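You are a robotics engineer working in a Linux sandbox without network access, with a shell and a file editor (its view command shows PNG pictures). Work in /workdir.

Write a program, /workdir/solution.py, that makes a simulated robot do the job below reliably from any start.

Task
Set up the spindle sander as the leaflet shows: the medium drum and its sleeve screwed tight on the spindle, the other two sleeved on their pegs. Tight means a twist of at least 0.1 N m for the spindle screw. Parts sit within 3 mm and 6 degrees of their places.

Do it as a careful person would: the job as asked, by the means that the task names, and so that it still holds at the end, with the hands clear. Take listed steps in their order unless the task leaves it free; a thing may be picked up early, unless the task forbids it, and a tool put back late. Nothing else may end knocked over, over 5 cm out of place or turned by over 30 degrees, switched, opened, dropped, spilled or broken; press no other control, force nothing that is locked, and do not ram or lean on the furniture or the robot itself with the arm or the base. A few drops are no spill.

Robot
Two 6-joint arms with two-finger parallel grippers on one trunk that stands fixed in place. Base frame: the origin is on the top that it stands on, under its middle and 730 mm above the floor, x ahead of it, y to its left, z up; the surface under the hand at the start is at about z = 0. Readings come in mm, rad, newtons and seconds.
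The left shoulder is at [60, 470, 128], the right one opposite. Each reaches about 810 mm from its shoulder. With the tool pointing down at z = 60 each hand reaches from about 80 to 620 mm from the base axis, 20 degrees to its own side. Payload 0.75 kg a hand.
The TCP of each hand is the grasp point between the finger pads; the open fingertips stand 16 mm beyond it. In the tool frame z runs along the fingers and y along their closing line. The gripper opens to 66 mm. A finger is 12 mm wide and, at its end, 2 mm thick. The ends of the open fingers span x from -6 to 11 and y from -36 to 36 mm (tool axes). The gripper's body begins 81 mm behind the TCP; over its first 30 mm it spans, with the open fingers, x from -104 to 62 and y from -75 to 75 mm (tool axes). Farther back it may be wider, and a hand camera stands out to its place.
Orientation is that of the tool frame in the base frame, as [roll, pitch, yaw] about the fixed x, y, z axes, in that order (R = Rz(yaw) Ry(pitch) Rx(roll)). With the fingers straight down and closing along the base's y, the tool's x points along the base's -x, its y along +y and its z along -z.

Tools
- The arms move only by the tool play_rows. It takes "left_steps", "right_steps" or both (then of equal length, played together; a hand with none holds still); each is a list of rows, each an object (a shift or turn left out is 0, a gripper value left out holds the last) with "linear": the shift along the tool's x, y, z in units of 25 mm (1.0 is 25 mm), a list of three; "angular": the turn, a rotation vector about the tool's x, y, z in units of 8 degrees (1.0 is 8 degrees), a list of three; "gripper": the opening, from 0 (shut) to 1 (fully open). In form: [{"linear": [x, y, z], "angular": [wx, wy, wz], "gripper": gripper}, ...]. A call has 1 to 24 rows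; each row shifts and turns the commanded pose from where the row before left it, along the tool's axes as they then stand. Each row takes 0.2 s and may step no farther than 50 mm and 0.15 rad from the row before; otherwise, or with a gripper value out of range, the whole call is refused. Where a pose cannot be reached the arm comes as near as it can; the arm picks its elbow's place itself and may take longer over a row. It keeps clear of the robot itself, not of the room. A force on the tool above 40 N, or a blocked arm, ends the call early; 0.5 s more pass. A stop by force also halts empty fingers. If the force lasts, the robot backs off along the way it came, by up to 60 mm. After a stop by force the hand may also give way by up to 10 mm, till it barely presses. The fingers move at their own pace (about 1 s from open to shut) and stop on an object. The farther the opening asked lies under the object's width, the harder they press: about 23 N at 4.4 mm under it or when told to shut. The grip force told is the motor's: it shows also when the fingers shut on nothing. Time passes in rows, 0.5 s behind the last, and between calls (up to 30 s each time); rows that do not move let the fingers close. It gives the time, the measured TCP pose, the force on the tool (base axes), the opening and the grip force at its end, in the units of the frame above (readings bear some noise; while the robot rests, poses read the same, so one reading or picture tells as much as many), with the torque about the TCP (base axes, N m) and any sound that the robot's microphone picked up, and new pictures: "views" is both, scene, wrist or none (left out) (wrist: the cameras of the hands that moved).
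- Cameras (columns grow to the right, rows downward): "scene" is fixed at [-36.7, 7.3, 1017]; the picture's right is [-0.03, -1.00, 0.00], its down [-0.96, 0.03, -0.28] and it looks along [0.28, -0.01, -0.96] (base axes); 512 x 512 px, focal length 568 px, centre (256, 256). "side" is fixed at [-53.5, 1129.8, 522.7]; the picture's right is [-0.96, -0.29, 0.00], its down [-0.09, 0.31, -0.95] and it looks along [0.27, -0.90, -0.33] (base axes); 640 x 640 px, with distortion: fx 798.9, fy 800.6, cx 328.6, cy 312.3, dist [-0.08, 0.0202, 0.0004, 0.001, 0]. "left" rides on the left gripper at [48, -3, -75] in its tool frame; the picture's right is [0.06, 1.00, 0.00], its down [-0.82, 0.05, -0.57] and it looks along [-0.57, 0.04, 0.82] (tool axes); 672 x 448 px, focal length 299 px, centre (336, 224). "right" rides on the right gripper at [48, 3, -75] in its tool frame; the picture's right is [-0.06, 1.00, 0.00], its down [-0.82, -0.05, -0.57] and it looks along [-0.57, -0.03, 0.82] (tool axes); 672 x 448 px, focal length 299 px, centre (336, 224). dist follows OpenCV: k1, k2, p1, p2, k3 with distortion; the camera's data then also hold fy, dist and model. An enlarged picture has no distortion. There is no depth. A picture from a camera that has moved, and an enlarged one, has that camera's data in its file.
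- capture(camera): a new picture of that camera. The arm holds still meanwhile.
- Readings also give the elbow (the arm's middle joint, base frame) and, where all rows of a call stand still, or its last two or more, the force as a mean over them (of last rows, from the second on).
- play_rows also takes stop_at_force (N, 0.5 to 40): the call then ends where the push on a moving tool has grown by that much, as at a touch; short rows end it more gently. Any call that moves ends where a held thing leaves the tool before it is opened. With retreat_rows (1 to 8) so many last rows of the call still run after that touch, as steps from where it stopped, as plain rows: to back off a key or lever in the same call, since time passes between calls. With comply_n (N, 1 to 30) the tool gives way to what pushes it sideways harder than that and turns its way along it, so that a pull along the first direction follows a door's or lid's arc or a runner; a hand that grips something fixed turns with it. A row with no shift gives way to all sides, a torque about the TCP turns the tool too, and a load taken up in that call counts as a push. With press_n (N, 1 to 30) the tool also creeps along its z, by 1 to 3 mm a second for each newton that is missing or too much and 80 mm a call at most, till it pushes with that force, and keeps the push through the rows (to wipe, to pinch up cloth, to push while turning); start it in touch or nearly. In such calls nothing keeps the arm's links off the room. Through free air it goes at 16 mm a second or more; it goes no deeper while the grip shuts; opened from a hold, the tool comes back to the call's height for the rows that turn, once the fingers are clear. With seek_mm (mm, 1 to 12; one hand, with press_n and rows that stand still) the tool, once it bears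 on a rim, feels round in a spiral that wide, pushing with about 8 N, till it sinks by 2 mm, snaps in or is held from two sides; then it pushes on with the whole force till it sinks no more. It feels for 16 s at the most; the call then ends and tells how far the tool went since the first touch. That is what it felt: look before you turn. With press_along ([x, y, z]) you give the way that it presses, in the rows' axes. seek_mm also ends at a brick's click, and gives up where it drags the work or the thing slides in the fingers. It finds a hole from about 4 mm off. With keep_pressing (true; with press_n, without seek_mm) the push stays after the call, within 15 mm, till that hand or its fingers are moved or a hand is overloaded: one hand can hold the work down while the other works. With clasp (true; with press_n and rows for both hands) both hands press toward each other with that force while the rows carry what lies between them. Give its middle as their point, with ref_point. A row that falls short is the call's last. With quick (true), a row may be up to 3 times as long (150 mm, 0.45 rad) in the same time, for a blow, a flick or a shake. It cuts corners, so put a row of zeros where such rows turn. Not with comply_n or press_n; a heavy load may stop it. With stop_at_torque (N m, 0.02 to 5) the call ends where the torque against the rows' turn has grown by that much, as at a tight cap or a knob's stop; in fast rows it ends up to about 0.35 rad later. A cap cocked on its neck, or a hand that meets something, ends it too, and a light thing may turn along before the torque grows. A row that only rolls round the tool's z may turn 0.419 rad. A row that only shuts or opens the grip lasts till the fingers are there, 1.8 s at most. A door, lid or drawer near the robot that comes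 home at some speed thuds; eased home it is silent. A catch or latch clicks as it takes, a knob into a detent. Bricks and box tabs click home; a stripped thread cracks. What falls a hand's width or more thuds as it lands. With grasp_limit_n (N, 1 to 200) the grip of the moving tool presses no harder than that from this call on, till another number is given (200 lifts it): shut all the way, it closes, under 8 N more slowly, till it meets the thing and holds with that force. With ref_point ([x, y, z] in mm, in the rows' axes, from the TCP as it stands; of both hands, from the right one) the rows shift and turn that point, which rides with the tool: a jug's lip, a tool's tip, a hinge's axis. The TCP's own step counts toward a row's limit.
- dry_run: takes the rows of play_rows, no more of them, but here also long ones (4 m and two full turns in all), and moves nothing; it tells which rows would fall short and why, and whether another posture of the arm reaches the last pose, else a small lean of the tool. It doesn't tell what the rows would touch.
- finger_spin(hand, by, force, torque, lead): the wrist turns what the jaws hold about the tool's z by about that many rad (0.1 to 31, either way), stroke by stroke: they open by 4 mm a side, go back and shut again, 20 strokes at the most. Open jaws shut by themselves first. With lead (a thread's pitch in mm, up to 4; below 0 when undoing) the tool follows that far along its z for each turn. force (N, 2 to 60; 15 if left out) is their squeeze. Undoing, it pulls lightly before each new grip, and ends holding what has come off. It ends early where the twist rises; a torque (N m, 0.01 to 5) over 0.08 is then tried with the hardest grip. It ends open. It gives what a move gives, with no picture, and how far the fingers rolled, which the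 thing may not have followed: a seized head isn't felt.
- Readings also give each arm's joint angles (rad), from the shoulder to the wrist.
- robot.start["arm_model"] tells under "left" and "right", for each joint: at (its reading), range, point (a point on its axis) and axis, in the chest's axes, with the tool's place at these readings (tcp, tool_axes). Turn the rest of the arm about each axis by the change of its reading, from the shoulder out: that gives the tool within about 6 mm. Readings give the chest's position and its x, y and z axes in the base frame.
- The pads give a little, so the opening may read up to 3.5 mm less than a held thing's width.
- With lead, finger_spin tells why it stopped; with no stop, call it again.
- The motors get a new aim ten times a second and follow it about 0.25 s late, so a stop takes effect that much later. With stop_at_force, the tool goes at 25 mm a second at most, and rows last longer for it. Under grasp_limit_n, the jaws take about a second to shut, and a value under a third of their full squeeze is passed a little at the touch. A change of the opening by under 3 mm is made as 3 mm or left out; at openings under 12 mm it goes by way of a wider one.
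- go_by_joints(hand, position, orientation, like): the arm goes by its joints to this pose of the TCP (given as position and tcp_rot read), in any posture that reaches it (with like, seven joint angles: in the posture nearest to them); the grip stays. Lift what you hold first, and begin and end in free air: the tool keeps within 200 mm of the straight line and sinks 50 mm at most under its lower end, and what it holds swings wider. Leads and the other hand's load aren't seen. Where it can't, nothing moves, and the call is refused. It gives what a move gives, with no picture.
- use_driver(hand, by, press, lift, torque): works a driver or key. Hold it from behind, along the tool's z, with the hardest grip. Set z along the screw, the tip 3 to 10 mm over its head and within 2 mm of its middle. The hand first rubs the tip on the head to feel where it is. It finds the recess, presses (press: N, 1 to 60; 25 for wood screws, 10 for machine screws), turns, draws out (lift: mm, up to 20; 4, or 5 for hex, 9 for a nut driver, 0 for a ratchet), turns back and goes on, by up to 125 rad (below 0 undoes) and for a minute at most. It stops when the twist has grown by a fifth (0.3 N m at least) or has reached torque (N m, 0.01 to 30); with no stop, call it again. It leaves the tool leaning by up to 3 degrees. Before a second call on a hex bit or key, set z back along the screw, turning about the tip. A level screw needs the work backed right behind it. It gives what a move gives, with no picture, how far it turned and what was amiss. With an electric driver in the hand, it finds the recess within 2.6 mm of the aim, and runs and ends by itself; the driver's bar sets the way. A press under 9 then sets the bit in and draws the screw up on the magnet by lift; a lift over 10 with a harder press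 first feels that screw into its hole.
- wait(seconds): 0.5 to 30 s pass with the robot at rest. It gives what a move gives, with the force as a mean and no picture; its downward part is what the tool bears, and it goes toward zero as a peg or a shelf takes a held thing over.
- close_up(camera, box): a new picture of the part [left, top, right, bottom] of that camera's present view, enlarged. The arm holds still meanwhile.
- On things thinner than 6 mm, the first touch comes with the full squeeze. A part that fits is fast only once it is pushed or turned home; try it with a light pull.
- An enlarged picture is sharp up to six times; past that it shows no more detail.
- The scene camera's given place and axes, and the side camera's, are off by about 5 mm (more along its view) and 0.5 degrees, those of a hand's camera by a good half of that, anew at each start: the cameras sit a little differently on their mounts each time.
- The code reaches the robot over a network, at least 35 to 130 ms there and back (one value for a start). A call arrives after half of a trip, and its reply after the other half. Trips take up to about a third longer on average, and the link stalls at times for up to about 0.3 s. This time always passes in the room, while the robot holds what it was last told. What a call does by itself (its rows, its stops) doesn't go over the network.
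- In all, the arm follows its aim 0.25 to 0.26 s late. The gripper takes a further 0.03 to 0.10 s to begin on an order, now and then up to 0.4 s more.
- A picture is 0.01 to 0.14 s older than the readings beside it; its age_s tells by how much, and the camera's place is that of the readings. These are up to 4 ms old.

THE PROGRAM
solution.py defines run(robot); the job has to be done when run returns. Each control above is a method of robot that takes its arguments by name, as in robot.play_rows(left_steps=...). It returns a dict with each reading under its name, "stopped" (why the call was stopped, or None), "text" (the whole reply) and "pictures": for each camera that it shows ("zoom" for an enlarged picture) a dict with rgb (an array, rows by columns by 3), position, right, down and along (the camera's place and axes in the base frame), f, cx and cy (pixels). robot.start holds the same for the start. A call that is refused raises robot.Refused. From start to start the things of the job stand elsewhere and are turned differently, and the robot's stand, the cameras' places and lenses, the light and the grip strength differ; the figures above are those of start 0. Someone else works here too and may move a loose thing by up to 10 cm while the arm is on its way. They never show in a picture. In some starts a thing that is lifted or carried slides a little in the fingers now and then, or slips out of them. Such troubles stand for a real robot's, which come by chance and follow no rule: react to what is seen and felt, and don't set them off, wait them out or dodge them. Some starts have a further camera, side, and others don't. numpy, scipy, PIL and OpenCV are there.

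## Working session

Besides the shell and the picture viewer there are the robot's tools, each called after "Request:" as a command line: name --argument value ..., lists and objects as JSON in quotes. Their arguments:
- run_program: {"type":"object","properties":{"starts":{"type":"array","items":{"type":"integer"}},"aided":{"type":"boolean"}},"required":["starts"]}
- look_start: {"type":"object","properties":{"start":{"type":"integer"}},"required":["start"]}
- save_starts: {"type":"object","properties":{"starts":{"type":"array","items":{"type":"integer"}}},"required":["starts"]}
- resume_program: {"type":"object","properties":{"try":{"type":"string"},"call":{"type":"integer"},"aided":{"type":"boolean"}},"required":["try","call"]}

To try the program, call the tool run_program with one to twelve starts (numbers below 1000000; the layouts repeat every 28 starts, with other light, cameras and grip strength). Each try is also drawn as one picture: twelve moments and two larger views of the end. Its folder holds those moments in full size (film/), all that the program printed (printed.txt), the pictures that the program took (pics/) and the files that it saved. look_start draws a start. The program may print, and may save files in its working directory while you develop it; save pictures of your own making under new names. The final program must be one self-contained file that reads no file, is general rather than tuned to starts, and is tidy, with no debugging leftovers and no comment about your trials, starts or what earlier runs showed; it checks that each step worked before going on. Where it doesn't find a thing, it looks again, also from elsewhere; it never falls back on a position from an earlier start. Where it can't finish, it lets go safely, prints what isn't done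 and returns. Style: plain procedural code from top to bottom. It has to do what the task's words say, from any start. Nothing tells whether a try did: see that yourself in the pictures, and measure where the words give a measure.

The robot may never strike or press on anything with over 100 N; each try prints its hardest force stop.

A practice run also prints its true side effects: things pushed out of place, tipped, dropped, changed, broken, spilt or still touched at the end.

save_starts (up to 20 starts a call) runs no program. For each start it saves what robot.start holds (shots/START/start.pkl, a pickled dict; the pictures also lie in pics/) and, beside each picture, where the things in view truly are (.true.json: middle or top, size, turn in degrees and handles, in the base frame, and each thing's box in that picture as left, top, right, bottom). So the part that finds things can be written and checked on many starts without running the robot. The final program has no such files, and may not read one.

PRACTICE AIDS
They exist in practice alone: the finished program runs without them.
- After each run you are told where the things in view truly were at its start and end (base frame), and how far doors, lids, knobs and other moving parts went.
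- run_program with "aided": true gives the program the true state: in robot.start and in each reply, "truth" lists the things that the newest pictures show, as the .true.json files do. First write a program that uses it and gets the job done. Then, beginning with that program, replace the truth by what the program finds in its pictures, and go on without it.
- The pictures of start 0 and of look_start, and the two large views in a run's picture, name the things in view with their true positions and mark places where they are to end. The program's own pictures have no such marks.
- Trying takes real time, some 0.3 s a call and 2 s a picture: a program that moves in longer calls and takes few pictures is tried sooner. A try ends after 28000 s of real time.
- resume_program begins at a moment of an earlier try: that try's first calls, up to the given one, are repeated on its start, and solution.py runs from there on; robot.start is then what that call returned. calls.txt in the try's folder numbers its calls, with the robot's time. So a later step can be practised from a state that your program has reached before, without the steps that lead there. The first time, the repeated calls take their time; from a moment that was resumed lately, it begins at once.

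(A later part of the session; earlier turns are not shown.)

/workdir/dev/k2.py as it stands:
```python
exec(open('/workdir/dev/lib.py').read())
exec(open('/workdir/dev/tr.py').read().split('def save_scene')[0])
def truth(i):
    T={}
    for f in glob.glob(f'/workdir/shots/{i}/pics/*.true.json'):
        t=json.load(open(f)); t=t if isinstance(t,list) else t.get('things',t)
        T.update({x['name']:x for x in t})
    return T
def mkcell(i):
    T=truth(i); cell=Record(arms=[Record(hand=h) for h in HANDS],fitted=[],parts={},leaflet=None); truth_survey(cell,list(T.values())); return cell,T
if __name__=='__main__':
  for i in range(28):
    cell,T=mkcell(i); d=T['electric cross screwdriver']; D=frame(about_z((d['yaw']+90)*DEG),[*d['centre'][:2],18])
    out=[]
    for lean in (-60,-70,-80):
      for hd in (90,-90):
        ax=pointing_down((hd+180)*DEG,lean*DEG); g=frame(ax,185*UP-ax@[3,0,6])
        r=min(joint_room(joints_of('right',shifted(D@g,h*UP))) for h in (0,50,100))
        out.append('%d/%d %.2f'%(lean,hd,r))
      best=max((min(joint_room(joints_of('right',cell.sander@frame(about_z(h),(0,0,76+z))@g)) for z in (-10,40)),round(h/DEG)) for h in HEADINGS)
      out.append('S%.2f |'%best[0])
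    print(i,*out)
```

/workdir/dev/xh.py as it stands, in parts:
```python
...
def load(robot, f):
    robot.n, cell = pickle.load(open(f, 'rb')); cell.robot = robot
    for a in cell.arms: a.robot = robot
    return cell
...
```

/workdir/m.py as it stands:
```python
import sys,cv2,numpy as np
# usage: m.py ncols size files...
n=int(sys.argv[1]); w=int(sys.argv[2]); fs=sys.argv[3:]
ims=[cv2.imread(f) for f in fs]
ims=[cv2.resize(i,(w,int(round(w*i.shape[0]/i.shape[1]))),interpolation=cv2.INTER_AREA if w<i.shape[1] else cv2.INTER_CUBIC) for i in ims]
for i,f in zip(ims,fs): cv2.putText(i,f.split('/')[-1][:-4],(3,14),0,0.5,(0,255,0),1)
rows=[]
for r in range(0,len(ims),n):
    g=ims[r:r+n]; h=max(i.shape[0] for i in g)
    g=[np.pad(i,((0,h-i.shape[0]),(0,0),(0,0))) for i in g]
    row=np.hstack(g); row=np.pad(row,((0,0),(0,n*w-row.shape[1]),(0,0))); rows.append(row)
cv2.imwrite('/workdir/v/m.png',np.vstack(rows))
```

```bash
cd /workdir; grep -a survey runs/035_start58/log.txt | head -1; ./lg runs/035_start58 | sed -n '/===== screw/,$p' | cut -c1-220 | head -50; echo; ./lg runs/035_start66 | sed -n '/===== throat/,$p' | cut -c1-220 | head -110
```

```text
survey 5.5 throat ring [356. 291.  26. 100.] large sleeve [456.  15.  47. 100.] medium drum [287. 363.  47. 100.] small sleeve [ 281. -274.   47.  100.] large drum [472. -72.  47. 100.] small drum [482. 119.  47. 100.] medium sleeve [534. 387.  22.   1.] washer [369. 207.  23. 100.] screw [212. 222.  17.  15.]
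===== screw 0 489.5
plan screw 3.7 left -50 489.5 
travel right 0 0 4.3 [29. 230.]
travel left 0 0 50.6 [277. 76.]
 part screw 73 0.73 [187.02 219.46 -7.63] [-17.34 -2.89 -24.25] [0.97 0.2 0.15]
 over 74 [0.22 0.04 0.02]
 shifts {}
===== screw 1 504.1
travel left 0 0 57.2 [76. 277.]
sander [1. 0.55 0.55]
survey 513.3 large sleeve [447. 18. 47. 100.] small sleeve [273. -271. 47. 100.] large drum [464. -70. 47. 100.] small drum [473. 122. 47. 100.] screw [204. 222. 17. 15.]
plan screw 3.8 left -50 513.3 
travel left 0 0 50.0 [277. 75.]
 part screw 75 0.59 [200.88 224.21 13.74] [-3.49 1.9 -2.89] [0.96 0.25 0.14]
 over 76 [0.19 0.04 0.02]
 shifts {}
===== screw 2 525.5
travel left 0 0 56.7 [75. 277.]
sander [1. 0.55 0.54]
survey 534.8 large sleeve [447. 18. 47. 100.] small sleeve [273. -271. 47. 100.] small drum [473. 122. 47. 100.] large drum [464. -70. 47. 100.] screw [489. 126. 17. 15.]
no plan screw
plan small drum 7.4 left 0 534.8 [0. 0. 1. 201.9 243.48 12.]
travel left 0 0 56.2 [277. 81.]
 part small drum 77 1 [471.79 122.02 49.81] [-0.74 0.73 1.58] [0. -0. 1.]
 shifts {'small drum': 3}
 part small drum 78 1 [471.29 122.32 50.67] [-1.83 0.18 3.68] [0. -0. 1.]
 part small drum 79 1 [471.53 123.07 49.15] [0.24 0.76 -1.53] [0. -0. 1.]
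 pick miss [-0.7 0.92 -10.98]
 sink -2.5 6.8 [1.6 -1.4 2.2]
 sink 0.2 0.5 [-3.8 2.3 0.5]
 at grasp [-0.28 -1.46 -0.54] [-3.8 2.3 0.5] 558.0
 width -1.2 5.6
 held small drum 80 0.98 [-0.18 0. 0.49] [-0.07 -0.18 -0.] y 0.08
put down small drum [201.9 243.48 12.] [0. 0. 1.] 0.5488129881406155
travel left 0 0 25.0 [73. 50.]
 sink -2.5 2.4 [-0.6 1.3 4.3]
 sink -1.5 2.4 [-0.7 1.3 7.]
===== screw 3 582.1
plan screw 3.5 left -50 582.1 
travel left 0 0 53.2 [79. 80.]
 part screw 81 0.14 [485.89 127.28 25.28] [-3.19 1. 8.54] [-0.2 0.97 0.14]
 over 82 [0.12 0.09 0.06]
 shifts {}
===== screw 4 587.0
travel left 0 0 67.1 [80. 277.]
sander [1. 0.55 0.55]
survey 594.8 large sleeve [447. 18. 47. 100.] small sleeve [273. -271. 47. 100.] large drum [464. -70. 47. 100.] small drum [204. 244. 47. 100.]
travel right 0 0 15.1 [230. 40.]
 sander 83 1.0 113 [-0.18 -0.35 0.4] [-0.04 0.13 0.13]
 post screw 84 0.31 [-0.07 -1.55 2.73] [0.27 0.31 0.19 0.15 0.17] [-0.2 2.7 6.1 8.8 12.8]

===== throat ring 0 264.0
plan throat ring 2.6 left 0 264.0 
travel left 1 0 14.7 [26. 95.]
 part throat ring 45 0.95 [416.39 260.28 25.96] [0.16 -0.17 0.33] [0.01 -0. 1.]
 shifts {'throat ring': 2}
 part throat ring 46 0.94 [416.1 260.14 26.45] [1.72 -0.15 1.31] [0. -0. 1.]
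 part throat ring 47 0.96 [416.38 259.9 26.64] [0.28 -0.24 0.19] [0.01 -0. 1.]
 pick miss [-0.65 0.71 0.49]
 sink -2.5 1.3 [-0.1 0.2 0.2]
 sink -1.5 0.9 [-0.1 0.3 0.5]
 sink -0.5 -0.5 [-0.5 0.2 1.1]
 at grasp [1.99 -0.84 0.45] [-0.5 0.2 1.1] 279.2
 width -1.6 24.9
 held throat ring 48 0.99 [-0.06 0.02 -0.62] [0.12 0.02 0.] y 0.02
travel left 0 1 11.7 [102. 37.]
STOP 287.4 left stopped in row 15 (left hand): the held thing left the tool; the commanded pose is now the measured one
===== throat ring 1 290.0
travel left 0 0 117.1 [137. 277.]
sander [0.99 0.55 0.51]
survey 296.5 small sleeve [397. -311. 47. 100.] large sleeve [400. -238. 47. 100.] large drum [484. 96. 47. 100.] small drum [531. -70. 35. 100.] clamp disc [219. -140. 16. 67.] screw [362. 305. 17. 15.]
travel left 0 0 64.9 [277. 90.]
 sander 49 0.9 179 [-0.11 -0.84 0.91] [-0.1 0.12 -0.14]
 post throat ring 50 0.55 [-1.42 -0.35 0.44] [0.55 0.42 0.33 0.36 0.3] [0.4 4.4 6.4 9.6 13.1]
dump throat ring call 203
===== clamp disc 0 308.9
plan clamp disc 7.9 right 15 308.9 
travel left 0 0 65.7 [90. 277.]
travel right 0 0 41.7 [217. 67.]
 part clamp disc 51 0.79 [217.79 -141.54 14.98] [-0.05 0.4 -1.64] [-0.71 -0.01 0.7]
 over 52 [0.64 0.3]
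 shifts {'clamp disc': 2}
 part clamp disc 53 0.8 [216.71 -142.08 14.53] [-1.87 -1.69 -1.66] [-0.71 -0.01 0.7]
 part clamp disc 54 0.78 [216.78 -142.74 14.57] [0.06 -0.67 0.04] [-0.71 -0. 0.7]
 pick miss [-2.26 -0.07 1.67]
 pick miss [-0.38 0.96 0.15]
 sink -2.5 1.9 [-0.3 0.7 2.1]
 sink -1.5 0.9 [-0.7 -0.1 0.9]
 sink -0.5 0.1 [-0.2 -0.1 1.1]
 at grasp [-0.85 1.12 -0.05] [-0.2 -0.1 1.1] 340.1
 width -0.9 25.5
 held clamp disc 55 0.73 [-0.54 0.02 1.18] [-0.1 -0.64 0.] y 0.02
travel right 0 1 2.6 [74. 36.]
 sander 56 0.98 59 [0.2 -1.88 1.75] [-0.09 -0.21 -0.17]
 sander 57 0.97 61 [-0.26 0.33 1.08] [-0.04 -0.06 -0.07]
 sander 58 1.0 61 [0.76 -0.76 -1.18] [-0.1 0.01 -0.01]
 hover [0.34 0.13 5.] [0.16 -0.36] [2.2 6.8 1.3]
 sink -2.5 3.2 [2.5 7.8 1.6]
 sink -1.2 3.1 [0.2 3.5 -0.7]
 sink 0.0 3.0 [0.7 3.8 2.1]
 sink 1.2 1.8 [0.2 3.9 4.8]
 sink 2.2 2.9 [0.2 2.3 3.7]
 sink 3.4 2.0 [0.7 1.7 7.2]
 sander 59 1.0 60 [-0.99 0.6 0.11] [0. 0.07 -0.03]
 entered [-0.43 0.38 -1.3] [0.26 0.66] [0.7 1.7 7.2]
 sander 60 1.0 61 [0.68 -0.04 1.07] [-0.04 -0.07 -0.01]
 hover [-0.19 -1.44 0.12] [-0.29 -0.13] [1.4 6. 3.1]
 sander 61 0.98 61 [0. -0.01 -0.31] [-0. 0.03 -0.]
 hover [0.33 0.04 -0.97] [-0.48 -0.25] [1.7 8. 0.7]
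 sink -2.5 2.1 [1.8 5.5 2.2]
 sink -1.5 1.1 [2.4 7.5 1.7]
 sink -0.5 1.6 [2.3 8.4 2.4]
 sink 0.5 1.8 [1.4 5.6 1.5]
 sink 1.5 1.8 [1. 5.5 1.7]
 sink 2.5 1.2 [0.6 5. 4.4]
 sink 3.5 1.6 [1.7 5.3 4.2]
 sink 4.5 1.7 [0.3 4.3 5.6]
 sink 5.5 2.4 [-0.3 0.5 6.2]
 sander 62 0.98 61 [-0.07 0.38 0.6] [0.01 0.07 -0.01]
 entered [-0.18 0.41 -1.35] [0.68 0.65] [-0.3 0.5 6.2]
 sander 63 0.98 61 [-0.41 -0.02 -0.36] [0. -0.04 0.03]
 hover [-0.52 -0.06 -0.94] [-0.35 -0.3] [1.6 6.7 0.8]
 sink -2.5 1.7 [1.2 6.7 2.1]
 sink -1.5 1.4 [0.6 7.6 1.1]
 sink -0.5 2.2 [2.6 6.3 2.3]
 sink 0.5 1.6 [1.5 5.2 1.8]
 sink 1.5 1.8 [1.3 6.1 4.2]
 sink 2.5 1.2 [1.1 4.1 4.8]
 sink 3.5 1.8 [0.3 2.2 2.7]
 sink 4.5 1.4 [1.2 2.9 7.2]
 sander 64 1.0 60 [0.99 -0.42 -0.47] [-0.04 -0.01 0.02]
 entered [-0.27 0.2 -1.27] [0.41 0.52] [1.2 2.9 7.2]
 sander 65 0.98 61 [-0.86 0.6 0.79] [0.03 0.04 -0.02]
 hover [-0.06 -0.42 -0.78] [-0.32 -0.36] [1.8 6.3 1.1]
 sink -2.5 1.0 [2.1 6.7 2.4]
 sink -1.5 1.8 [0.5 3.6 0.2]
 sink -0.5 1.9 [1.7 5. 2.7]
 sink 0.5 1.3 [2.2 6.9 4.2]
 sink 1.5 1.6 [2.1 3.8 6.]
 sink 2.5 1.0 [0.8 1.7 6.1]
 sander 66 1.0 60 [0.11 -0.59 -1.11] [-0.06 -0.03 0.]
 entered [-0.15 -0.27 -1.09] [0.26 0.4] [0.8 1.7 6.1]
 sander 67 0.98 61 [-0.17 0. 0.] [-0.01 0.02 0.05]
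 hover [0.19 -0.6 -0.85] [-0.21 -0.77] [3.1 7. 3.1]
 sink -2.5 2.5 [2.2 7.1 3.3]
 sink -1.5 2.4 [0.7 4.5 2.2]
 sink -0.5 2.7 [1. 3.9 1.2]
 sink 0.6 2.6 [0.5 3.3 5.7]
 sink 1.6 2.2 [0. 4.2 7.9]
 sink 2.6 1.6 [-0.6 -1.9 2.5]
 sink 3.6 1.6 [-0.3 -0.7 6.1]
 sink 4.6 1.7 [-2.4 -4.7 6.1]
 sink 5.6 1.7 [-1.4 -1.8 11.3]
 sander 68 0.98 60 [-0.43 0.3 0.06] [-0. 0.01 0.09]
 entered [0.09 0.22 -1.53] [0.37 0.71] [-1.4 -1.8 11.3]
 sander 69 1.0 60 [-0.26 0.31 0.88] [0.03 0.03 0.01]
 hover [-1. -0.44 -0.91] [-0.07 -0.24] [1.4 4.2 7.2]
 sander 70 0.97 60 [1.28 -0.78 -0.48] [-0.03 -0.06 -0.13]
 hover [0.47 -0.18 -1.36] [-0.5 -0.38] [2.2 5.3 5.9]
 sink -2.5 2.3 [0.7 5.6 5.5]
 sink -1.5 1.6 [0.3 1.3 2.7]
```

```bash
cd /workdir; d=runs/035_start58; e=runs/035_start66; python3 m.py 3 520 $d/d073_part.jpg $d/d074_over.jpg $d/d075_part.jpg $e/d049_sander.jpg $e/d050_post.jpg $e/film.png;  ./lg runs/035_start66 | sed -n '/===== clamp disc/,$p' | grep -av "sink\|  sander\|hover\|entered" | cut -c1-220 | tail -n +14 | head -60
```

```text
 held clamp disc 55 0.73 [-0.54 0.02 1.18] [-0.1 -0.64 0.] y 0.02
travel right 0 1 2.6 [74. 36.]
 sander 56 0.98 59 [0.2 -1.88 1.75] [-0.09 -0.21 -0.17]
 sander 57 0.97 61 [-0.26 0.33 1.08] [-0.04 -0.06 -0.07]
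 sander 58 1.0 61 [0.76 -0.76 -1.18] [-0.1 0.01 -0.01]
 sander 59 1.0 60 [-0.99 0.6 0.11] [0. 0.07 -0.03]
 sander 60 1.0 61 [0.68 -0.04 1.07] [-0.04 -0.07 -0.01]
 sander 61 0.98 61 [0. -0.01 -0.31] [-0. 0.03 -0.]
 sander 62 0.98 61 [-0.07 0.38 0.6] [0.01 0.07 -0.01]
 sander 63 0.98 61 [-0.41 -0.02 -0.36] [0. -0.04 0.03]
 sander 64 1.0 60 [0.99 -0.42 -0.47] [-0.04 -0.01 0.02]
 sander 65 0.98 61 [-0.86 0.6 0.79] [0.03 0.04 -0.02]
 sander 66 1.0 60 [0.11 -0.59 -1.11] [-0.06 -0.03 0.]
 sander 67 0.98 61 [-0.17 0. 0.] [-0.01 0.02 0.05]
 sander 68 0.98 60 [-0.43 0.3 0.06] [-0. 0.01 0.09]
 sander 69 1.0 60 [-0.26 0.31 0.88] [0.03 0.03 0.01]
 sander 70 0.97 60 [1.28 -0.78 -0.48] [-0.03 -0.06 -0.13]
 sander 71 0.98 61 [-1.04 0.75 -0.31] [-0.01 0.02 0.09]
 sander 72 0.98 61 [-0.03 -0.25 -0.66] [-0.03 0.01 -0.02]
 changed 0.79 1.8
 held clamp disc 73 0.69 [1.3 -0.04 -0.83] [0.3 2.33 -0.] y -0.03
 sander 74 0.98 60 [0.9 0.12 0.55] [0.02 0.04 -0.06]
 down 0.2 [-1.79 -0.03 0.16] [0.16 0.6] [-1.9 -2.6 16.2]
 sander 75 0.95 76 [0.81 -1.3 2.45] [-0.05 -0.13 -0.07]
 post clamp disc 76 0.93 [0.09 0.34 0.75] [0.91 0.93 0.21 0.15] [0.5 0.7 5. 8.9]
dump clamp disc call 316
===== screw 0 427.7
plan screw 3.7 left -50 427.7 
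travel right 0 0 2.0 [26. 217.]
travel left 0 0 67.0 [277. 92.]
 part screw 77 0.56 [358.12 303.12 13.81] [-3.57 -1.69 -2.85] [0.78 0.61 0.15]
 over 78 [0.22]
 shifts {}
===== screw 1 442.2
travel left 0 0 74.5 [94. 277.]
sander [0.99 0.55 0.51]
survey 451.5 small sleeve [397. -311. 47. 100.] large sleeve [400. -238. 47. 100.] large drum [484. 96. 47. 100.] small drum [532. -70. 35. 100.] screw [363. 305. 17. 15.]
plan screw 3.7 left -50 451.5 
travel left 0 0 67.0 [277. 92.]
 part screw 79 0.48 [359.79 302.38 16.27] [-3.27 -2.75 -0.44] [0.79 0.59 0.14]
 over 80 [0.17]
 shifts {}
===== screw 2 462.9
travel left 0 0 74.4 [93. 277.]
sander [0.99 0.55 0.51]
survey 472.1 small sleeve [397. -311. 47. 100.] large sleeve [400. -238. 47. 100.] large drum [484. 96. 47. 100.] small drum [532. -70. 35. 100.]
travel left 0 0 57.3 [277. 82.]
 sander 81 0.92 184 [0.44 0.25 0.58] [-0.06 0.05 -0.03]
 post screw 82 0.25 [-0.48 0.98 -0.25] [0.25 0.25 0.29 0.2 0.14] [-0.2 2.9 5.7 8.3 12.8]
travel left 0 0 39.6 [82. 140.]
travel left 0 0 80.6 [140. 123.]
travel left 0 1 19.0 [123. 44.]
travel left 0 1 7.1 [44. 99.]
travel left 0 0 82.9 [99. 277.]
travel right 0 0 67.7 [217. 94.]
travel right 0 0 60.8 [94. 87.]
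travel right 0 0 30.1 [87. 97.]
travel right 0 0 8.1 [97. 45.]
travel right 0 0 28.7 [45. 217.]
sander [0.99 0.55 0.51]
```

View /workdir/v/m.png

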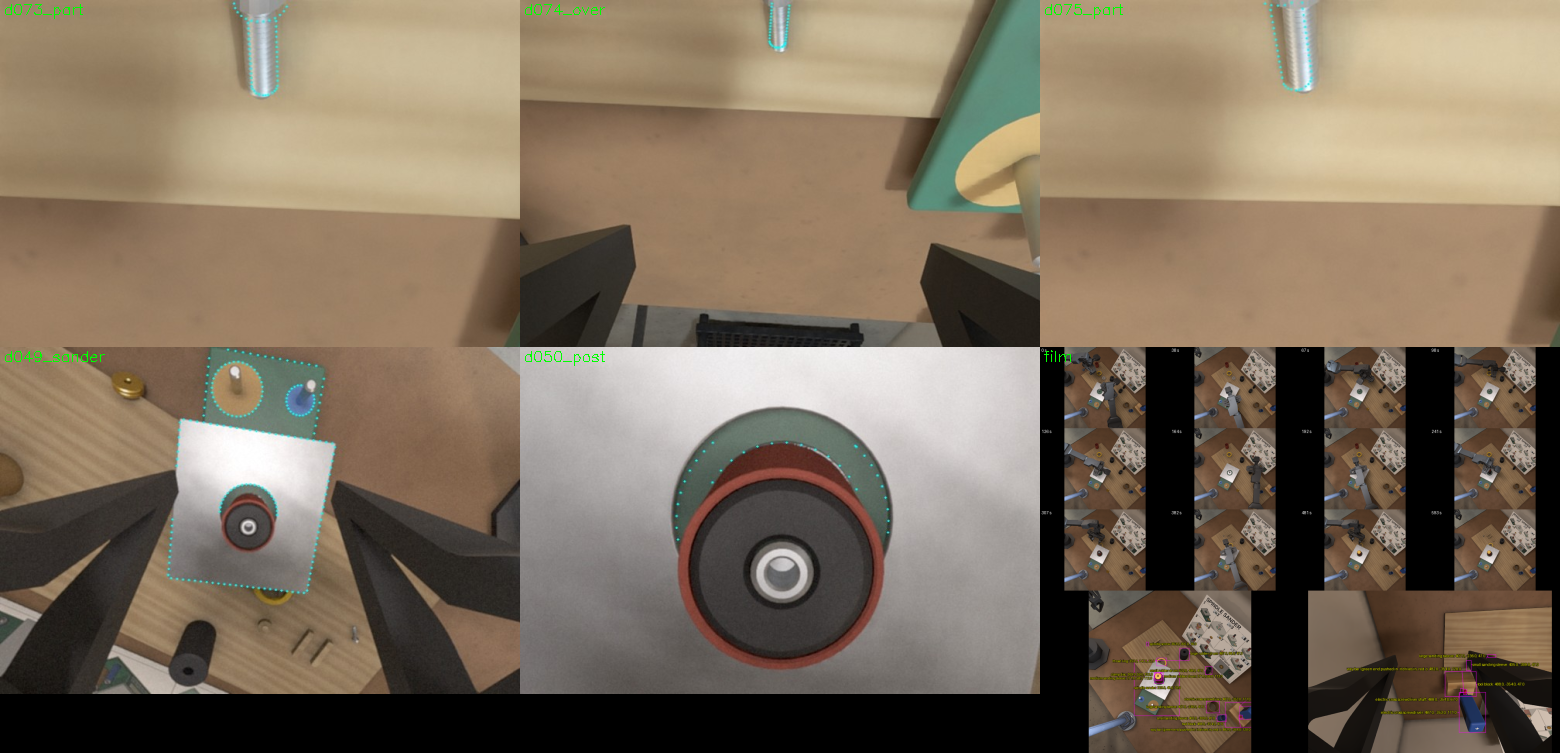

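```bash
cd /workdir; ls runs | tr '\n' ' '; echo; grep -a "left the tool\|changed" runs/*/log.txt runs/*/printed.txt | cut -c1-150; ls runs/035_start66 | grep -v "^d[0-9]\|bench"; tail -5 runs/035_start66/calls.txt | cut -c1-200; cat dev/k3.py; cat dev/lib.py
```

```text
003_start2 004_start0 005_start0 005_start5 006_start0 007_start0 008_start0 008_start3 009_start3 010_start0 011_start0 012_start0 013_start0 014_start0 015_start0 016_start0 017_start30 017_start33 017_start35 017_start37 017_start38 017_start42 017_start45 017_start48 017_start50 017_start53 018_start0 019_start0 020_start0 021_start0 022_start0 023_start0 024_start0 025_start0 026_start0 027_start0 028_start0 029_start0 030_start0 031_start0 032_start0 033_start0 034_start0 035_start56 035_start58 035_start62 035_start66 
runs/013_start0/log.txt:  changed 0.58 1.8
runs/013_start0/log.txt:  changed 0.56 2.1
runs/013_start0/log.txt:  changed 0.43 2.9
runs/015_start0/log.txt:  changed 0.72 2.8
runs/019_start0/log.txt:  changed 0.79 3.7
runs/020_start0/log.txt: turn 512 tip [-1.67  1.58  5.78] F [-1.   0.3  0. ] T [-0.01, -0.03, -0.06] w 0.0 16.8 q5 -0.91 lag [  2.  26. -17.  -9.   7.
runs/022_start0/log.txt: turn 522 tip [-4.77  7.73  2.86] F [0.2 1.4 0.1] T [0.05, -0.01, 0.07] w 0.0 16.4 q5 -1.46 lag [  2.  26. -17.  -9.   7.   7.
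runs/022_start0/log.txt: turn 538 tip [-6.38  5.76  3.28] F [ 0.7 -0.3  0.2] T [-0.01, -0.03, -0.05] w 0.0 17.5 q5 -1.57 lag [  2.  26. -17.  -9.   7.
runs/027_start0/log.txt:STOP 663.2 left stopped in row 3 (left hand): the held thing left the tool; the commanded pose is now the measured one
runs/034_start0/log.txt:  changed 0.85 2.0
runs/035_start56/log.txt:  changed 0.66 3.1
runs/035_start56/log.txt:  changed 1 2.7
runs/035_start58/log.txt:STOP 117.5 left stopped in row 20 (left hand): the held thing left the tool; the commanded pose is now the measured one
runs/035_start62/log.txt:  changed 0.94 3.2
runs/035_start62/log.txt:  changed 0.91 2.5
runs/035_start62/log.txt:  changed 0.66 3.4
runs/035_start62/log.txt:  changed 0.63 2.3
runs/035_start62/log.txt:  changed 0.6 2.3
runs/035_start62/log.txt:  changed 0.76 4.1
runs/035_start62/log.txt:  changed 0.74 1.8
runs/035_start62/log.txt:  changed 0.54 3.1
runs/035_start62/log.txt:  changed 0.92 10.9
runs/035_start62/log.txt:STOP 912.0 right stopped in row 5 (right hand): the held thing left the tool; the commanded pose is now the measured one
runs/035_start66/log.txt:STOP 287.4 left stopped in row 15 (left hand): the held thing left the tool; the commanded pose is now the measured one
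runs/035_start66/log.txt:  changed 0.79 1.8
calls.txt
clamp_disc.pkl
film
film.png
log.txt
medium_drum.pkl
medium_sleeve.pkl
pics
printed.txt
ready.pkl
solution.py
throat_ring.pkl
washer.pkl
420 586.2 s play_rows
421 586.3 s close_up
422 590.1 s play_rows
423 590.1 s close_up
424 593.2 s play_rows
exec(open('/workdir/dev/k2.py').read().split("if __name__")[0])
import time
log=lambda *a: None
def offline(i):
    cell,T=mkcell(i)
    if not hasattr(cell,'board'):
        d=T.get('tool block') or T['electric cross screwdriver']; R=about_z((d['yaw']+90)*DEG); cell.board=frame(R,np.r_[d['centre'][:2],12]-R@TOOL_BLOCK)
    cell.stand=stand_on(cell.board); cell.misses={n:[] for n in PARTS}
    for a in cell.arms: a.held=None; a.q=joints_of(a.hand,frame(pointing_down(0),SHOULDER[a.hand]+PARKED)); a.offsets=np.zeros(6)
    f=glob.glob('/workdir/runs/*_start%d/bench*.pkl'%(i+28))
    if f:
        c=f'/workdir/dev/cache{i}.pkl'
        if not glob.glob(c):
            pic=loadpic(f[-1])[0]; s=spot_sander(cell,pic); d=cell.sander[:3,3]-s[:3,3]; pic.view=shifted(pic.view,d*[1,1,0]); cell.sander=shifted(s,d*[1,1,0]); b,cell.leaflet=spot_board(cell,pic)
            cell.parts=spot_parts(cell,pic,list(PARTS)); pickle.dump((cell.sander,cell.leaflet,cell.parts),open(c,'wb'))
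        cell.sander,cell.leaflet,cell.parts=pickle.load(open(c,'rb'))
    return cell
if __name__=='__main__':
  for i in map(int,sys.argv[1:]):
    cell=offline(i); out=[]
    for n in PARTS:
        t=time.time(); p=plan_move(cell,n); s=''
        if p.cost==np.inf: s='NONE'
        else:
            s='%s%d:%.0f'%(p.arm.hand[0],round(p.lean/DEG),p.cost)
            if p.rest is not None:
                cell.parts[n]=p.rest; q=plan_move(cell,n); s+='>(%d,%d)%s%d:%.0f[%ds]'%(*p.rest[:2,3],q.arm.hand[0],round(q.lean/DEG),q.cost,time.time()-t)
        out.append(s); cell.parts.pop(n); cell.fitted.append(n)
    print(i,*out,flush=True)
import glob,pickle,sys,json; sys.path.insert(0,"/workdir")
for f in sorted(glob.glob('/workdir/src/*.py'))+['/workdir/dev/dbg.py']: exec(compile(open(f).read(),f,'exec'))
def grid(ims,n,w=None):
    if w: ims=[cv2.resize(i,(w,w*i.shape[0]//i.shape[1]),interpolation=cv2.INTER_AREA) for i in ims]
    H=max(i.shape[0] for i in ims); W=max(i.shape[1] for i in ims)
    ims=[np.pad(i,((0,H-i.shape[0]),(0,W-i.shape[1]),(0,0))) for i in ims]
    ims=ims+[ims[0]*0]*(-len(ims)%n)
    cv2.imwrite('/workdir/v/m.png',np.vstack([np.hstack(ims[i:i+n]) for i in range(0,len(ims),n)])[...,::-1])
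TN={'washer':'bottom washer','medium drum':'medium rubber drum','medium sleeve':'medium sanding sleeve','throat ring':'throat ring','clamp disc':'clamp disc','screw':'spindle screw','large drum':'large rubber drum','small drum':'small rubber drum','large sleeve':'large sanding sleeve','small sleeve':'small sanding sleeve'}
def loadpic(f):
    tag,p,poses=pickle.load(open(f,'rb'))
    rgb=cv2.imdecode(p.png,1)
    pic=as_picture(dict(rgb=rgb,right=p.view[:3,0],down=p.view[:3,1],along=p.view[:3,2],position=p.view[:3,3],f=p.f,cx=p.centre[0]+.5,cy=p.centre[1]+.5))
    pic.bare=pic.free.copy(); pic.free=np.unpackbits(p.free)[:rgb.shape[0]*rgb.shape[1]].reshape(rgb.shape[:2]).astype(bool); pic.held=p.held
    return pic,poses
def sub(f,a,b,c=1):
    s=open(f).read(); assert a in s,(f,a); open(f,'w').write(s.replace(a,b,c))
```

```bash
cd /workdir; python3 - <<'E'
import json
d=json.load(open('shots/0/pics/000_scene.true.json')) if __import__('os').path.exists('shots/0/pics/000_scene.true.json') else None
import glob
print(glob.glob('shots/0/*'), glob.glob('shots/0/pics/*')[:12])
for t in (d if isinstance(d,list) else d.get('things',d)): print(str(t)[:230])
E
python3 m.py 2 800 runs/035_start62/film/10_985s.png start0/pics/000_side.png
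```

```text
['shots/0/start.pkl', 'shots/0/pics'] ['shots/0/pics/000_scene.png', 'shots/0/pics/000_left.json', 'shots/0/pics/000_left.png', 'shots/0/pics/000_side.true.json', 'shots/0/pics/000_scene.json', 'shots/0/pics/000_scene.true.json', 'shots/0/pics/000_right.true.json', 'shots/0/pics/000_right.png', 'shots/0/pics/000_left.true.json', 'shots/0/pics/000_side.json', 'shots/0/pics/000_right.json', 'shots/0/pics/000_side.png']
{'name': 'spindle sander', 'centre': [281.0, -39.0, 82.0], 'size': [265.0, 160.0, 140.0], 'yaw': -89.0, 'tilt': 0, 'foot_top_z': [12.0, 152.0], 'box': [203, 184, 354, 277]}
{'name': 'bottom washer', 'centre': [354.0, 155.0, 23.0], 'size': [43.0, 43.0, 5.0], 'yaw': -89.0, 'tilt': 0, 'foot_top_z': [20.0, 25.0], 'box': [162, 192, 185, 215]}
{'name': 'medium rubber drum', 'centre': [425.0, -25.0, 47.0], 'size': [38.0, 38.0, 70.0], 'yaw': 12.0, 'tilt': 0, 'foot_top_z': [12.0, 82.0], 'box': [259, 143, 280, 177]}
{'name': 'medium sanding sleeve', 'centre': [309.0, 324.0, 47.0], 'size': [43.0, 43.0, 69.0], 'yaw': -42.0, 'tilt': 0, 'foot_top_z': [12.0, 81.0], 'box': [58, 206, 94, 241]}
{'name': 'small rubber drum', 'centre': [164.0, -151.0, 47.0], 'size': [25.0, 25.0, 70.0], 'yaw': 176.0, 'tilt': 0, 'foot_top_z': [12.0, 82.0], 'box': [336, 285, 357, 307]}
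{'name': 'small sanding sleeve', 'centre': [293.0, -229.0, 47.0], 'size': [30.0, 30.0, 69.0], 'yaw': 69.0, 'tilt': 0, 'foot_top_z': [12.0, 81.0], 'box': [373, 210, 398, 238]}
{'name': 'large rubber drum', 'centre': [180.0, -250.0, 47.0], 'size': [51.0, 51.0, 70.0], 'yaw': 97.0, 'tilt': 0, 'foot_top_z': [12.0, 82.0], 'box': [384, 267, 422, 304]}
{'name': 'large sanding sleeve', 'centre': [416.0, -250.0, 47.0], 'size': [56.0, 56.0, 69.0], 'yaw': -121.0, 'tilt': 0, 'foot_top_z': [12.0, 81.0], 'box': [371, 148, 408, 183]}
{'name': 'throat ring', 'centre': [347.0, 240.0, 26.0], 'size': [60.0, 60.0, 8.0], 'yaw': -89.0, 'tilt': 0, 'foot_top_z': [22.0, 30.0], 'box': [111, 191, 144, 223]}
{'name': 'clamp disc', 'centre': [267.0, -320.0, 17.0], 'size': [34.0, 34.0, 9.0], 'yaw': 31.0, 'tilt': 0, 'foot_top_z': [12.0, 21.0], 'box': [422, 233, 442, 252]}
{'name': 'spindle screw', 'centre': [266.0, 268.0, 16.0], 'size': [11.0, 11.0, 24.0], 'yaw': 11.0, 'tilt': 81, 'foot_top_z': [8.0, 24.0], 'box': [105, 248, 118, 256]}
{'name': 'spindle sander board', 'centre': [321.0, -36.0, 12.0], 'size': [800.0, 320.0, 24.0], 'yaw': -89.0, 'tilt': 0, 'foot_top_z': [0.0, 24.0], 'box': [57, 141, 503, 313]}
{'name': 'electric cross screwdriver', 'centre': [424.0, -374.0, 171.0], 'size': [42.0, 42.0, 134.0], 'yaw': -89.0, 'tilt': 0, 'foot_top_z': [104.0, 238.0], 'box': [464, 90, 512, 141]}
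{'name': 'way bar (green end pushed in: it drives in; red: o', 'centre': [420.0, -374.0, 120.0], 'moves': 'slides', 'axis': [-1.0, -0.01, -0.01], 'now': 5.0, 'shut_open': [-5.0, 5.0]}
{'name': 'electric cross screwdriver shaft', 'centre': [425.0, -374.0, 67.0], 'moves': 'turns', 'axis': [-0.01, 0.0, 1.0], 'pivot': [425.0, -374.0, 18.0], 'now': -0.0, 'shut_open': [0.0, 360.0]}
{'name': 'tool block', 'centre': [425.0, -374.0, 47.0], 'size': [105.0, 70.0, 70.0], 'yaw': -89.0, 'tilt': 0, 'foot_top_z': [12.0, 82.0], 'box': [421, 138, 492, 181]}
```

View /workdir/v/m.png

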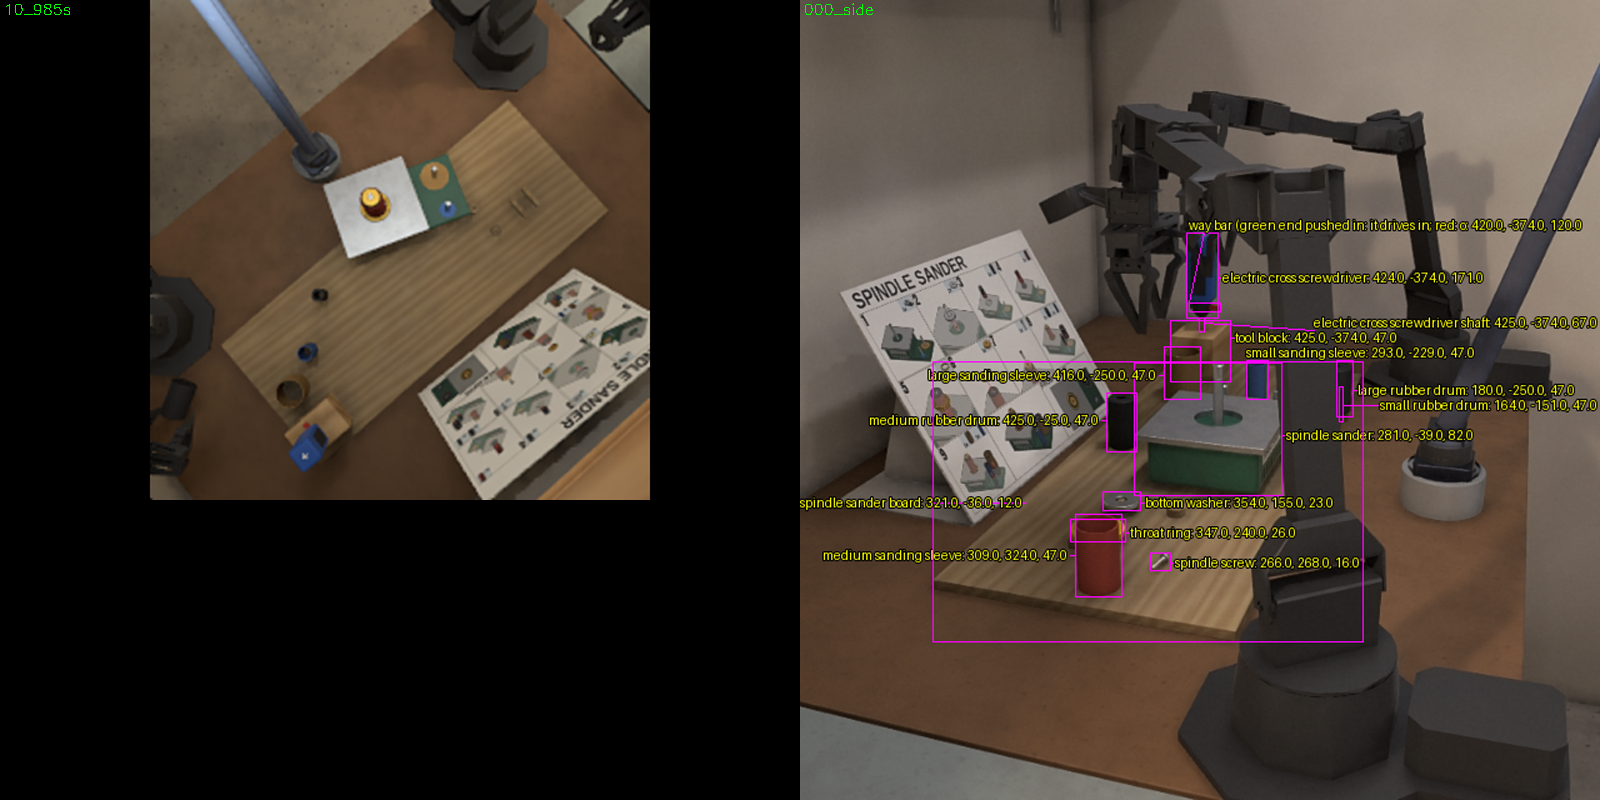

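```bash
cd /workdir; ./lg runs/035_start58 | grep -av "sink\|  sander\|^ sander" | sed -n '1,60p' | cut -c1-200
```

```text
===== washer 0 89.5
plan washer 2.2 left 0 89.5 
travel left 0 0 69.9 [238. 95.]
 part washer 11 0.78 [357.37 211.41 22.82] [-1.09 1.14 0.24] [-0. -0. 1.]
 over 12 [0.52]
 shifts {'washer': 4}
 part washer 13 0.74 [358.11 210.27 24.49] [-2.58 1.03 1.95] [-0. -0. 1.]
 part washer 14 0.78 [358.38 210.37 24.82] [0.26 0.1 0.33] [-0. -0. 1.]
 pick miss [0.71 -0.05 0.19]
 at grasp [-0.21 -0.83 -0.02] [0.3 -0.3 2.3] 107.9
 width -1.5 33.0
 held washer 15 0.79 [-0.17 0.11 -0.7] [0.28 -0.52 0.] y 0.12
travel left 0 0 5.0 [98. 37.]
STOP 117.5 left stopped in row 20 (left hand): the held thing left the tool; the commanded pose is now the measured one
===== washer 1 120.0
travel left 0 0 136.2 [155. 238.]
sander [0.96 0.55 0.51]
survey 127.0 throat ring [348. 294. 26. 100.] large sleeve [447. 18. 47. 100.] small sleeve [273. -271. 47. 100.] medium drum [278. 366. 47. 100.] small drum [473. 122. 47. 100.] large drum [464. -70.
plan washer 2.2 left 0 127.0 
travel left 0 0 50.4 [238. 75.]
 part washer 16 0.74 [332.42 100.12 14.86] [-0.18 0.83 0.35] [0. 0. 1.]
 over 17 [0.52]
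 shifts {'washer': 3}
 part washer 18 0.8 [333.39 100.86 15.9] [-1.37 2.05 1.25] [0. 0. 1.]
 part washer 19 0.85 [333.46 100.54 16.14] [0.07 -0.31 0.24] [0. -0. 1.]
 pick miss [0.47 -0.7 -1.]
 at grasp [-1.35 -0.38 -0.46] [0.9 -0.1 1.2] 153.2
 width -1.5 32.4
 held washer 20 0.79 [-0.45 0.04 -0.05] [0.03 -0.19 -0.] y 0.04
travel left 0 1 13.1 [54. 38.]
 hover [-1. -0.39 4.83] [0.08 -0.08] [0.4 -7.5 1.4]
 hover [-0.24 0.58 4.56] [0.05 0.08] [1.5 -8.8 2.]
 entered [0.81 -0.16 -6.65] [0.48 -0.34] [-0.5 0.5 1.8]
 down 1.1 [0.58 0. 3.83] [0.64 -0.28] [-1.8 2.1 7.4]
 post washer 27 0.61 [0.15 0.02 1.45] [0.61 0.57 0.53 0.36 0.31] [1.4 2.1 3.1 6.7 10.4]
dump washer call 118
===== medium drum 0 191.4
plan medium drum 2.6 left 8 191.4 
travel left 0 0 6.4 [35. 79.]
 part medium drum 28 1 [275.27 364.34 47.1] [0.35 -0.18 0.81] [0. -0. 1.]
 shifts {'medium drum': 4}
 part medium drum 29 1 [275.27 365.16 46.73] [-3.23 -0.83 -0.22] [0. -0. 1.]
 part medium drum 30 1 [274.84 365.17 46.72] [-0.43 0.01 -0.] [0. -0. 1.]
 pick miss [-0.97 -0.05 1.88]
 at grasp [-0.79 -0.24 0.26] [0.4 0.6 2.1] 214.3
 width -1.5 7.7
 held medium drum 31 1.0 [0.47 0.03 -0.8] [-0.02 -0.48 -0.] y 0.05
travel left 0 0 11.3 [95. 37.]
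 hover [-0.09 -0.51 5.69] [0.25 -0.09] [0.7 -7.4 1.7]
 entered [0. 0.68 -6.52] [0.15 -0.22] [1.7 -2.1 -1.6]
 down 0.8 [-0.43 -0.23 0.84] [0.65 -0.12] [1.8 -4.7 6.1]
 post medium drum 37 0.83 [0.15 0.3 0.35] [0.83 0.83 0.2 0.11 0.16] [0.3 0.4 4.8 7.6 14.3]
dump medium drum call 158
===== medium sleeve 0 251.8
plan medium sleeve 10.4 left -60 251.8 
travel left 1 0 19.5 [29. 72.]
 part medium sleeve 38 1 [520.94 392.08 24.5] [-1.53 -0.28 1.65] [1. 0.09 0.]
 shifts {'medium sleeve': 6}
 part medium sleeve 39 0.98 [520.24 391.91 23.92] [-4.93 1.73 2.15] [-1. -0.09 -0.]
 part medium sleeve 40 0.88 [520.75 392.45 24.31] [0.51 0.54 0.39] [-1. -0.09 -0.]
```

```bash
cd /workdir; for s in 56 62; do echo == $s; ./lg runs/035_start$s | grep -a "=====\|^plan\|post\|changed\|down \|STOP" | cut -c1-150 | head -64; done | awk '!/STOP/ || c++<2'
```

```text
== 56
===== washer 0 89.2
plan washer 2.2 left 0 89.2 
 down -1.7 [-0.04 0.29 3.97] [-0.49 0.] [-0.3 -1.5 0.7]
 post washer 21 0.62 [-0.18 -0.09 1.13] [0.62 0.55 0.53 0.35 0.28] [1.1 1.7 2.7 5. 11.8]
===== medium drum 0 143.0
plan medium drum 2.8 right 15 143.0 
plan medium drum 2.8 right 15 159.2 
 down 1.2 [-1.2 1.72 1.2] [1.03 0.07] [-2.3 -5.4 6.1]
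 post medium drum 36 0.83 [0.47 0.49 -0.32] [0.83 0.83 0.15 0.19 0.16] [-0.3 -0.2 4.4 7.8 13.4]
===== medium sleeve 0 216.1
plan medium sleeve 3.0 left 8 216.1 
 down 2.4 [0.88 1.58 2.41] [-0.85 -0.08] [0.8 -2.7 5.6]
 post medium sleeve 46 0.75 [0.25 0.89 0.74] [0.75 0.61 0.47 0.28 0.09] [0.7 0.9 5.1 6.4 12.]
===== throat ring 0 272.9
plan throat ring 2.9 left 0 272.9 
 down 0.7 [-0.02 1.38 7.58] [-0.97 -0.14] [-0.3 -1.1 6.1]
 post throat ring 60 1.0 [0.64 -0.42 0.37] [1. 1. 0.71 0.53 0.44] [0.4 0.9 4.9 8.1 10.6]
===== clamp disc 0 334.2
plan clamp disc 5.8 right 0 334.2 
 down 2.2 [-0.09 0.16 2.24] [0.8 -0.37] [1.3 5.5 6.9]
 post clamp disc 70 0.96 [0.74 0.66 0.66] [0.96 0.87 0.56 0.38] [0.7 0.9 4.6 7.]
===== screw 0 395.5
plan screw 3.6 left -50 395.5 
 changed 0.66 3.1
 down 0.1 [-0.2 -0.52 12.17] [-0.05 0.01] [0. -2.4 2.1]
 post screw 82 0.9 [0.34 -0.37 5.19] [0.38 0.9 0.9 0.9 0.25] [-0.1 5.2 5.6 6.1 13.1]
===== large drum 0 565.1
plan large drum 1.3 right 0 565.1 
 changed 1 2.7
 down 2.3 [-0.79 0.4 2.35] [0.08 0.21] [-1.8 -1.7 8.9]
 post large drum 111 1.0 [-0.02 -0.16 1.82] [1. 1. 0.98 0.19 0.16] [1.8 1.9 1.9 7.8 13.8]
===== small drum 0 615.6
plan small drum 1.7 right 0 615.6 
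 down 2.8 [-0.23 0.32 2.8] [0.11 0.02] [-0.9 0.3 7.3]
 post small drum 127 0.85 [-1.21 -0.11 2.25] [0.85 0.83 0.8 0.28 0.28] [2.3 2.8 3.2 9.1 12.5]
===== large sleeve 0 670.3
plan large sleeve 2.3 right 0 670.3 
 down 1.7 [-0.24 1.57 1.75] [0.33 0.31] [-0.6 -0.6 7.1]
 post large sleeve 137 0.76 [-0.52 0.47 1.38] [0.76 0.65 0.46 0.27 0.18] [1.4 1.8 4.7 7.7 12.2]
===== small sleeve 0 715.2
plan small sleeve 2.4 right 0 715.2 
 down 0.6 [0.89 0.02 0.62] [0.22 0.06] [-1.1 1. 1.5]
 post small sleeve 150 0.72 [-2.17 -0.26 0.23] [0.72 0.38 0.25 0.18 0.18] [0.2 3. 4.4 7.6 12.5]
== 62
===== washer 0 87.5
plan washer 2.0 left 0 87.5 
 down -0.1 [-0.4 0.32 4.24] [0.04 -0.24] [-0.9 0. 1.7]
 post washer 21 0.7 [0.65 0.53 1.37] [0.7 0.68 0.54 0.46 0.25] [1.4 1.7 3.4 5.2 11.1]
===== medium drum 0 137.3
plan medium drum 1.6 left 0 137.3 
 down 1.8 [-1.55 -0.16 1.81] [1.12 0.3] [-1.3 1.3 8.]
 post medium drum 33 0.86 [-0.46 0.21 0.34] [0.86 0.86 0.33 0.21 0.1] [0.3 0.4 5.1 6.9 12.1]
===== medium sleeve 0 191.2
plan medium sleeve 3.1 left 8 191.2 
 down 0.6 [-1.18 0.5 0.58] [0.28 -0.22] [-1. -1.2 6.8]
 post medium sleeve 44 0.72 [-0.29 0.44 1.14] [0.72 0.68 0.46 0.16 0.12] [1.1 1.2 5.3 8.7 11.6]
===== throat ring 0 243.5
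plan throat ring 2.7 left 0 243.5 
 down 0.2 [-0.62 -0.34 5.6] [-0.15 -0.12] [-1.8 0.5 3.3]
 post throat ring 54 0.97 [-0.13 0.21 -0.09] [0.97 0.61 0.36 0.48 0.48] [-0.1 2.3 4.9 8.8 11.4]
===== clamp disc 0 296.9
plan clamp disc 4.4 right 0 296.9 
 changed 0.94 3.2
 down 1.6 [0.94 -0.83 1.57] [-0.77 -0.17] [-1. 1. 14.2]
 post clamp disc 80 0.92 [0.63 -0.56 1.06] [0.92 0.91 0.49 0.34] [1.1 1.2 5.2 6.9]
===== screw 0 389.2
plan screw 4.7 left -62 389.2 
plan screw 4.7 left -62 403.1 
 changed 0.91 2.5
put down screw [409.98 7.44 14.87] [-0.49 0.86 0.15] 0.8441693030986325
===== screw 1 524.1
plan screw 3.9 left -54 524.1 
 changed 0.66 3.4
 changed 0.63 2.3
 changed 0.6 2.3
put down screw [442.91 126.22 14.87] [0. 0.99 0.15] 1.4242425273245534
===== screw 2 647.7
plan screw 3.4 left -50 647.7 
 changed 0.76 4.1
 changed 0.74 1.8
 changed 0.54 3.1
 down -1.1 [1.35 -0.74 7.58] [0.33 -0.23] [-2.5 1.2 -0.2]
 post screw 127 0.92 [-0.35 0.1 5.31] [0.44 0.9 0.92 0.92 0.29] [-0.1 4.9 5.3 5.7 11.9]
STOP 706.0 right stopped in row 21 (right hand): the arm was blocked; the commanded pose is now the measured one
STOP 707.4 right stopped in row 5 (right hand): the arm was blocked; the commanded pose is now the measured one
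===== large drum 0 790.5
plan large drum 5.7 right 30 790.5 
 changed 0.92 10.9
===== large drum 1 912.0
plan large drum 8.5 right 60 917.5 [0. 0. 1. 363.86 37.34 12.]
===== large drum 2 947.3
plan large drum 8.5 right 60 947.3 [0. 0. 1. 363.86 37.34 12.]
```

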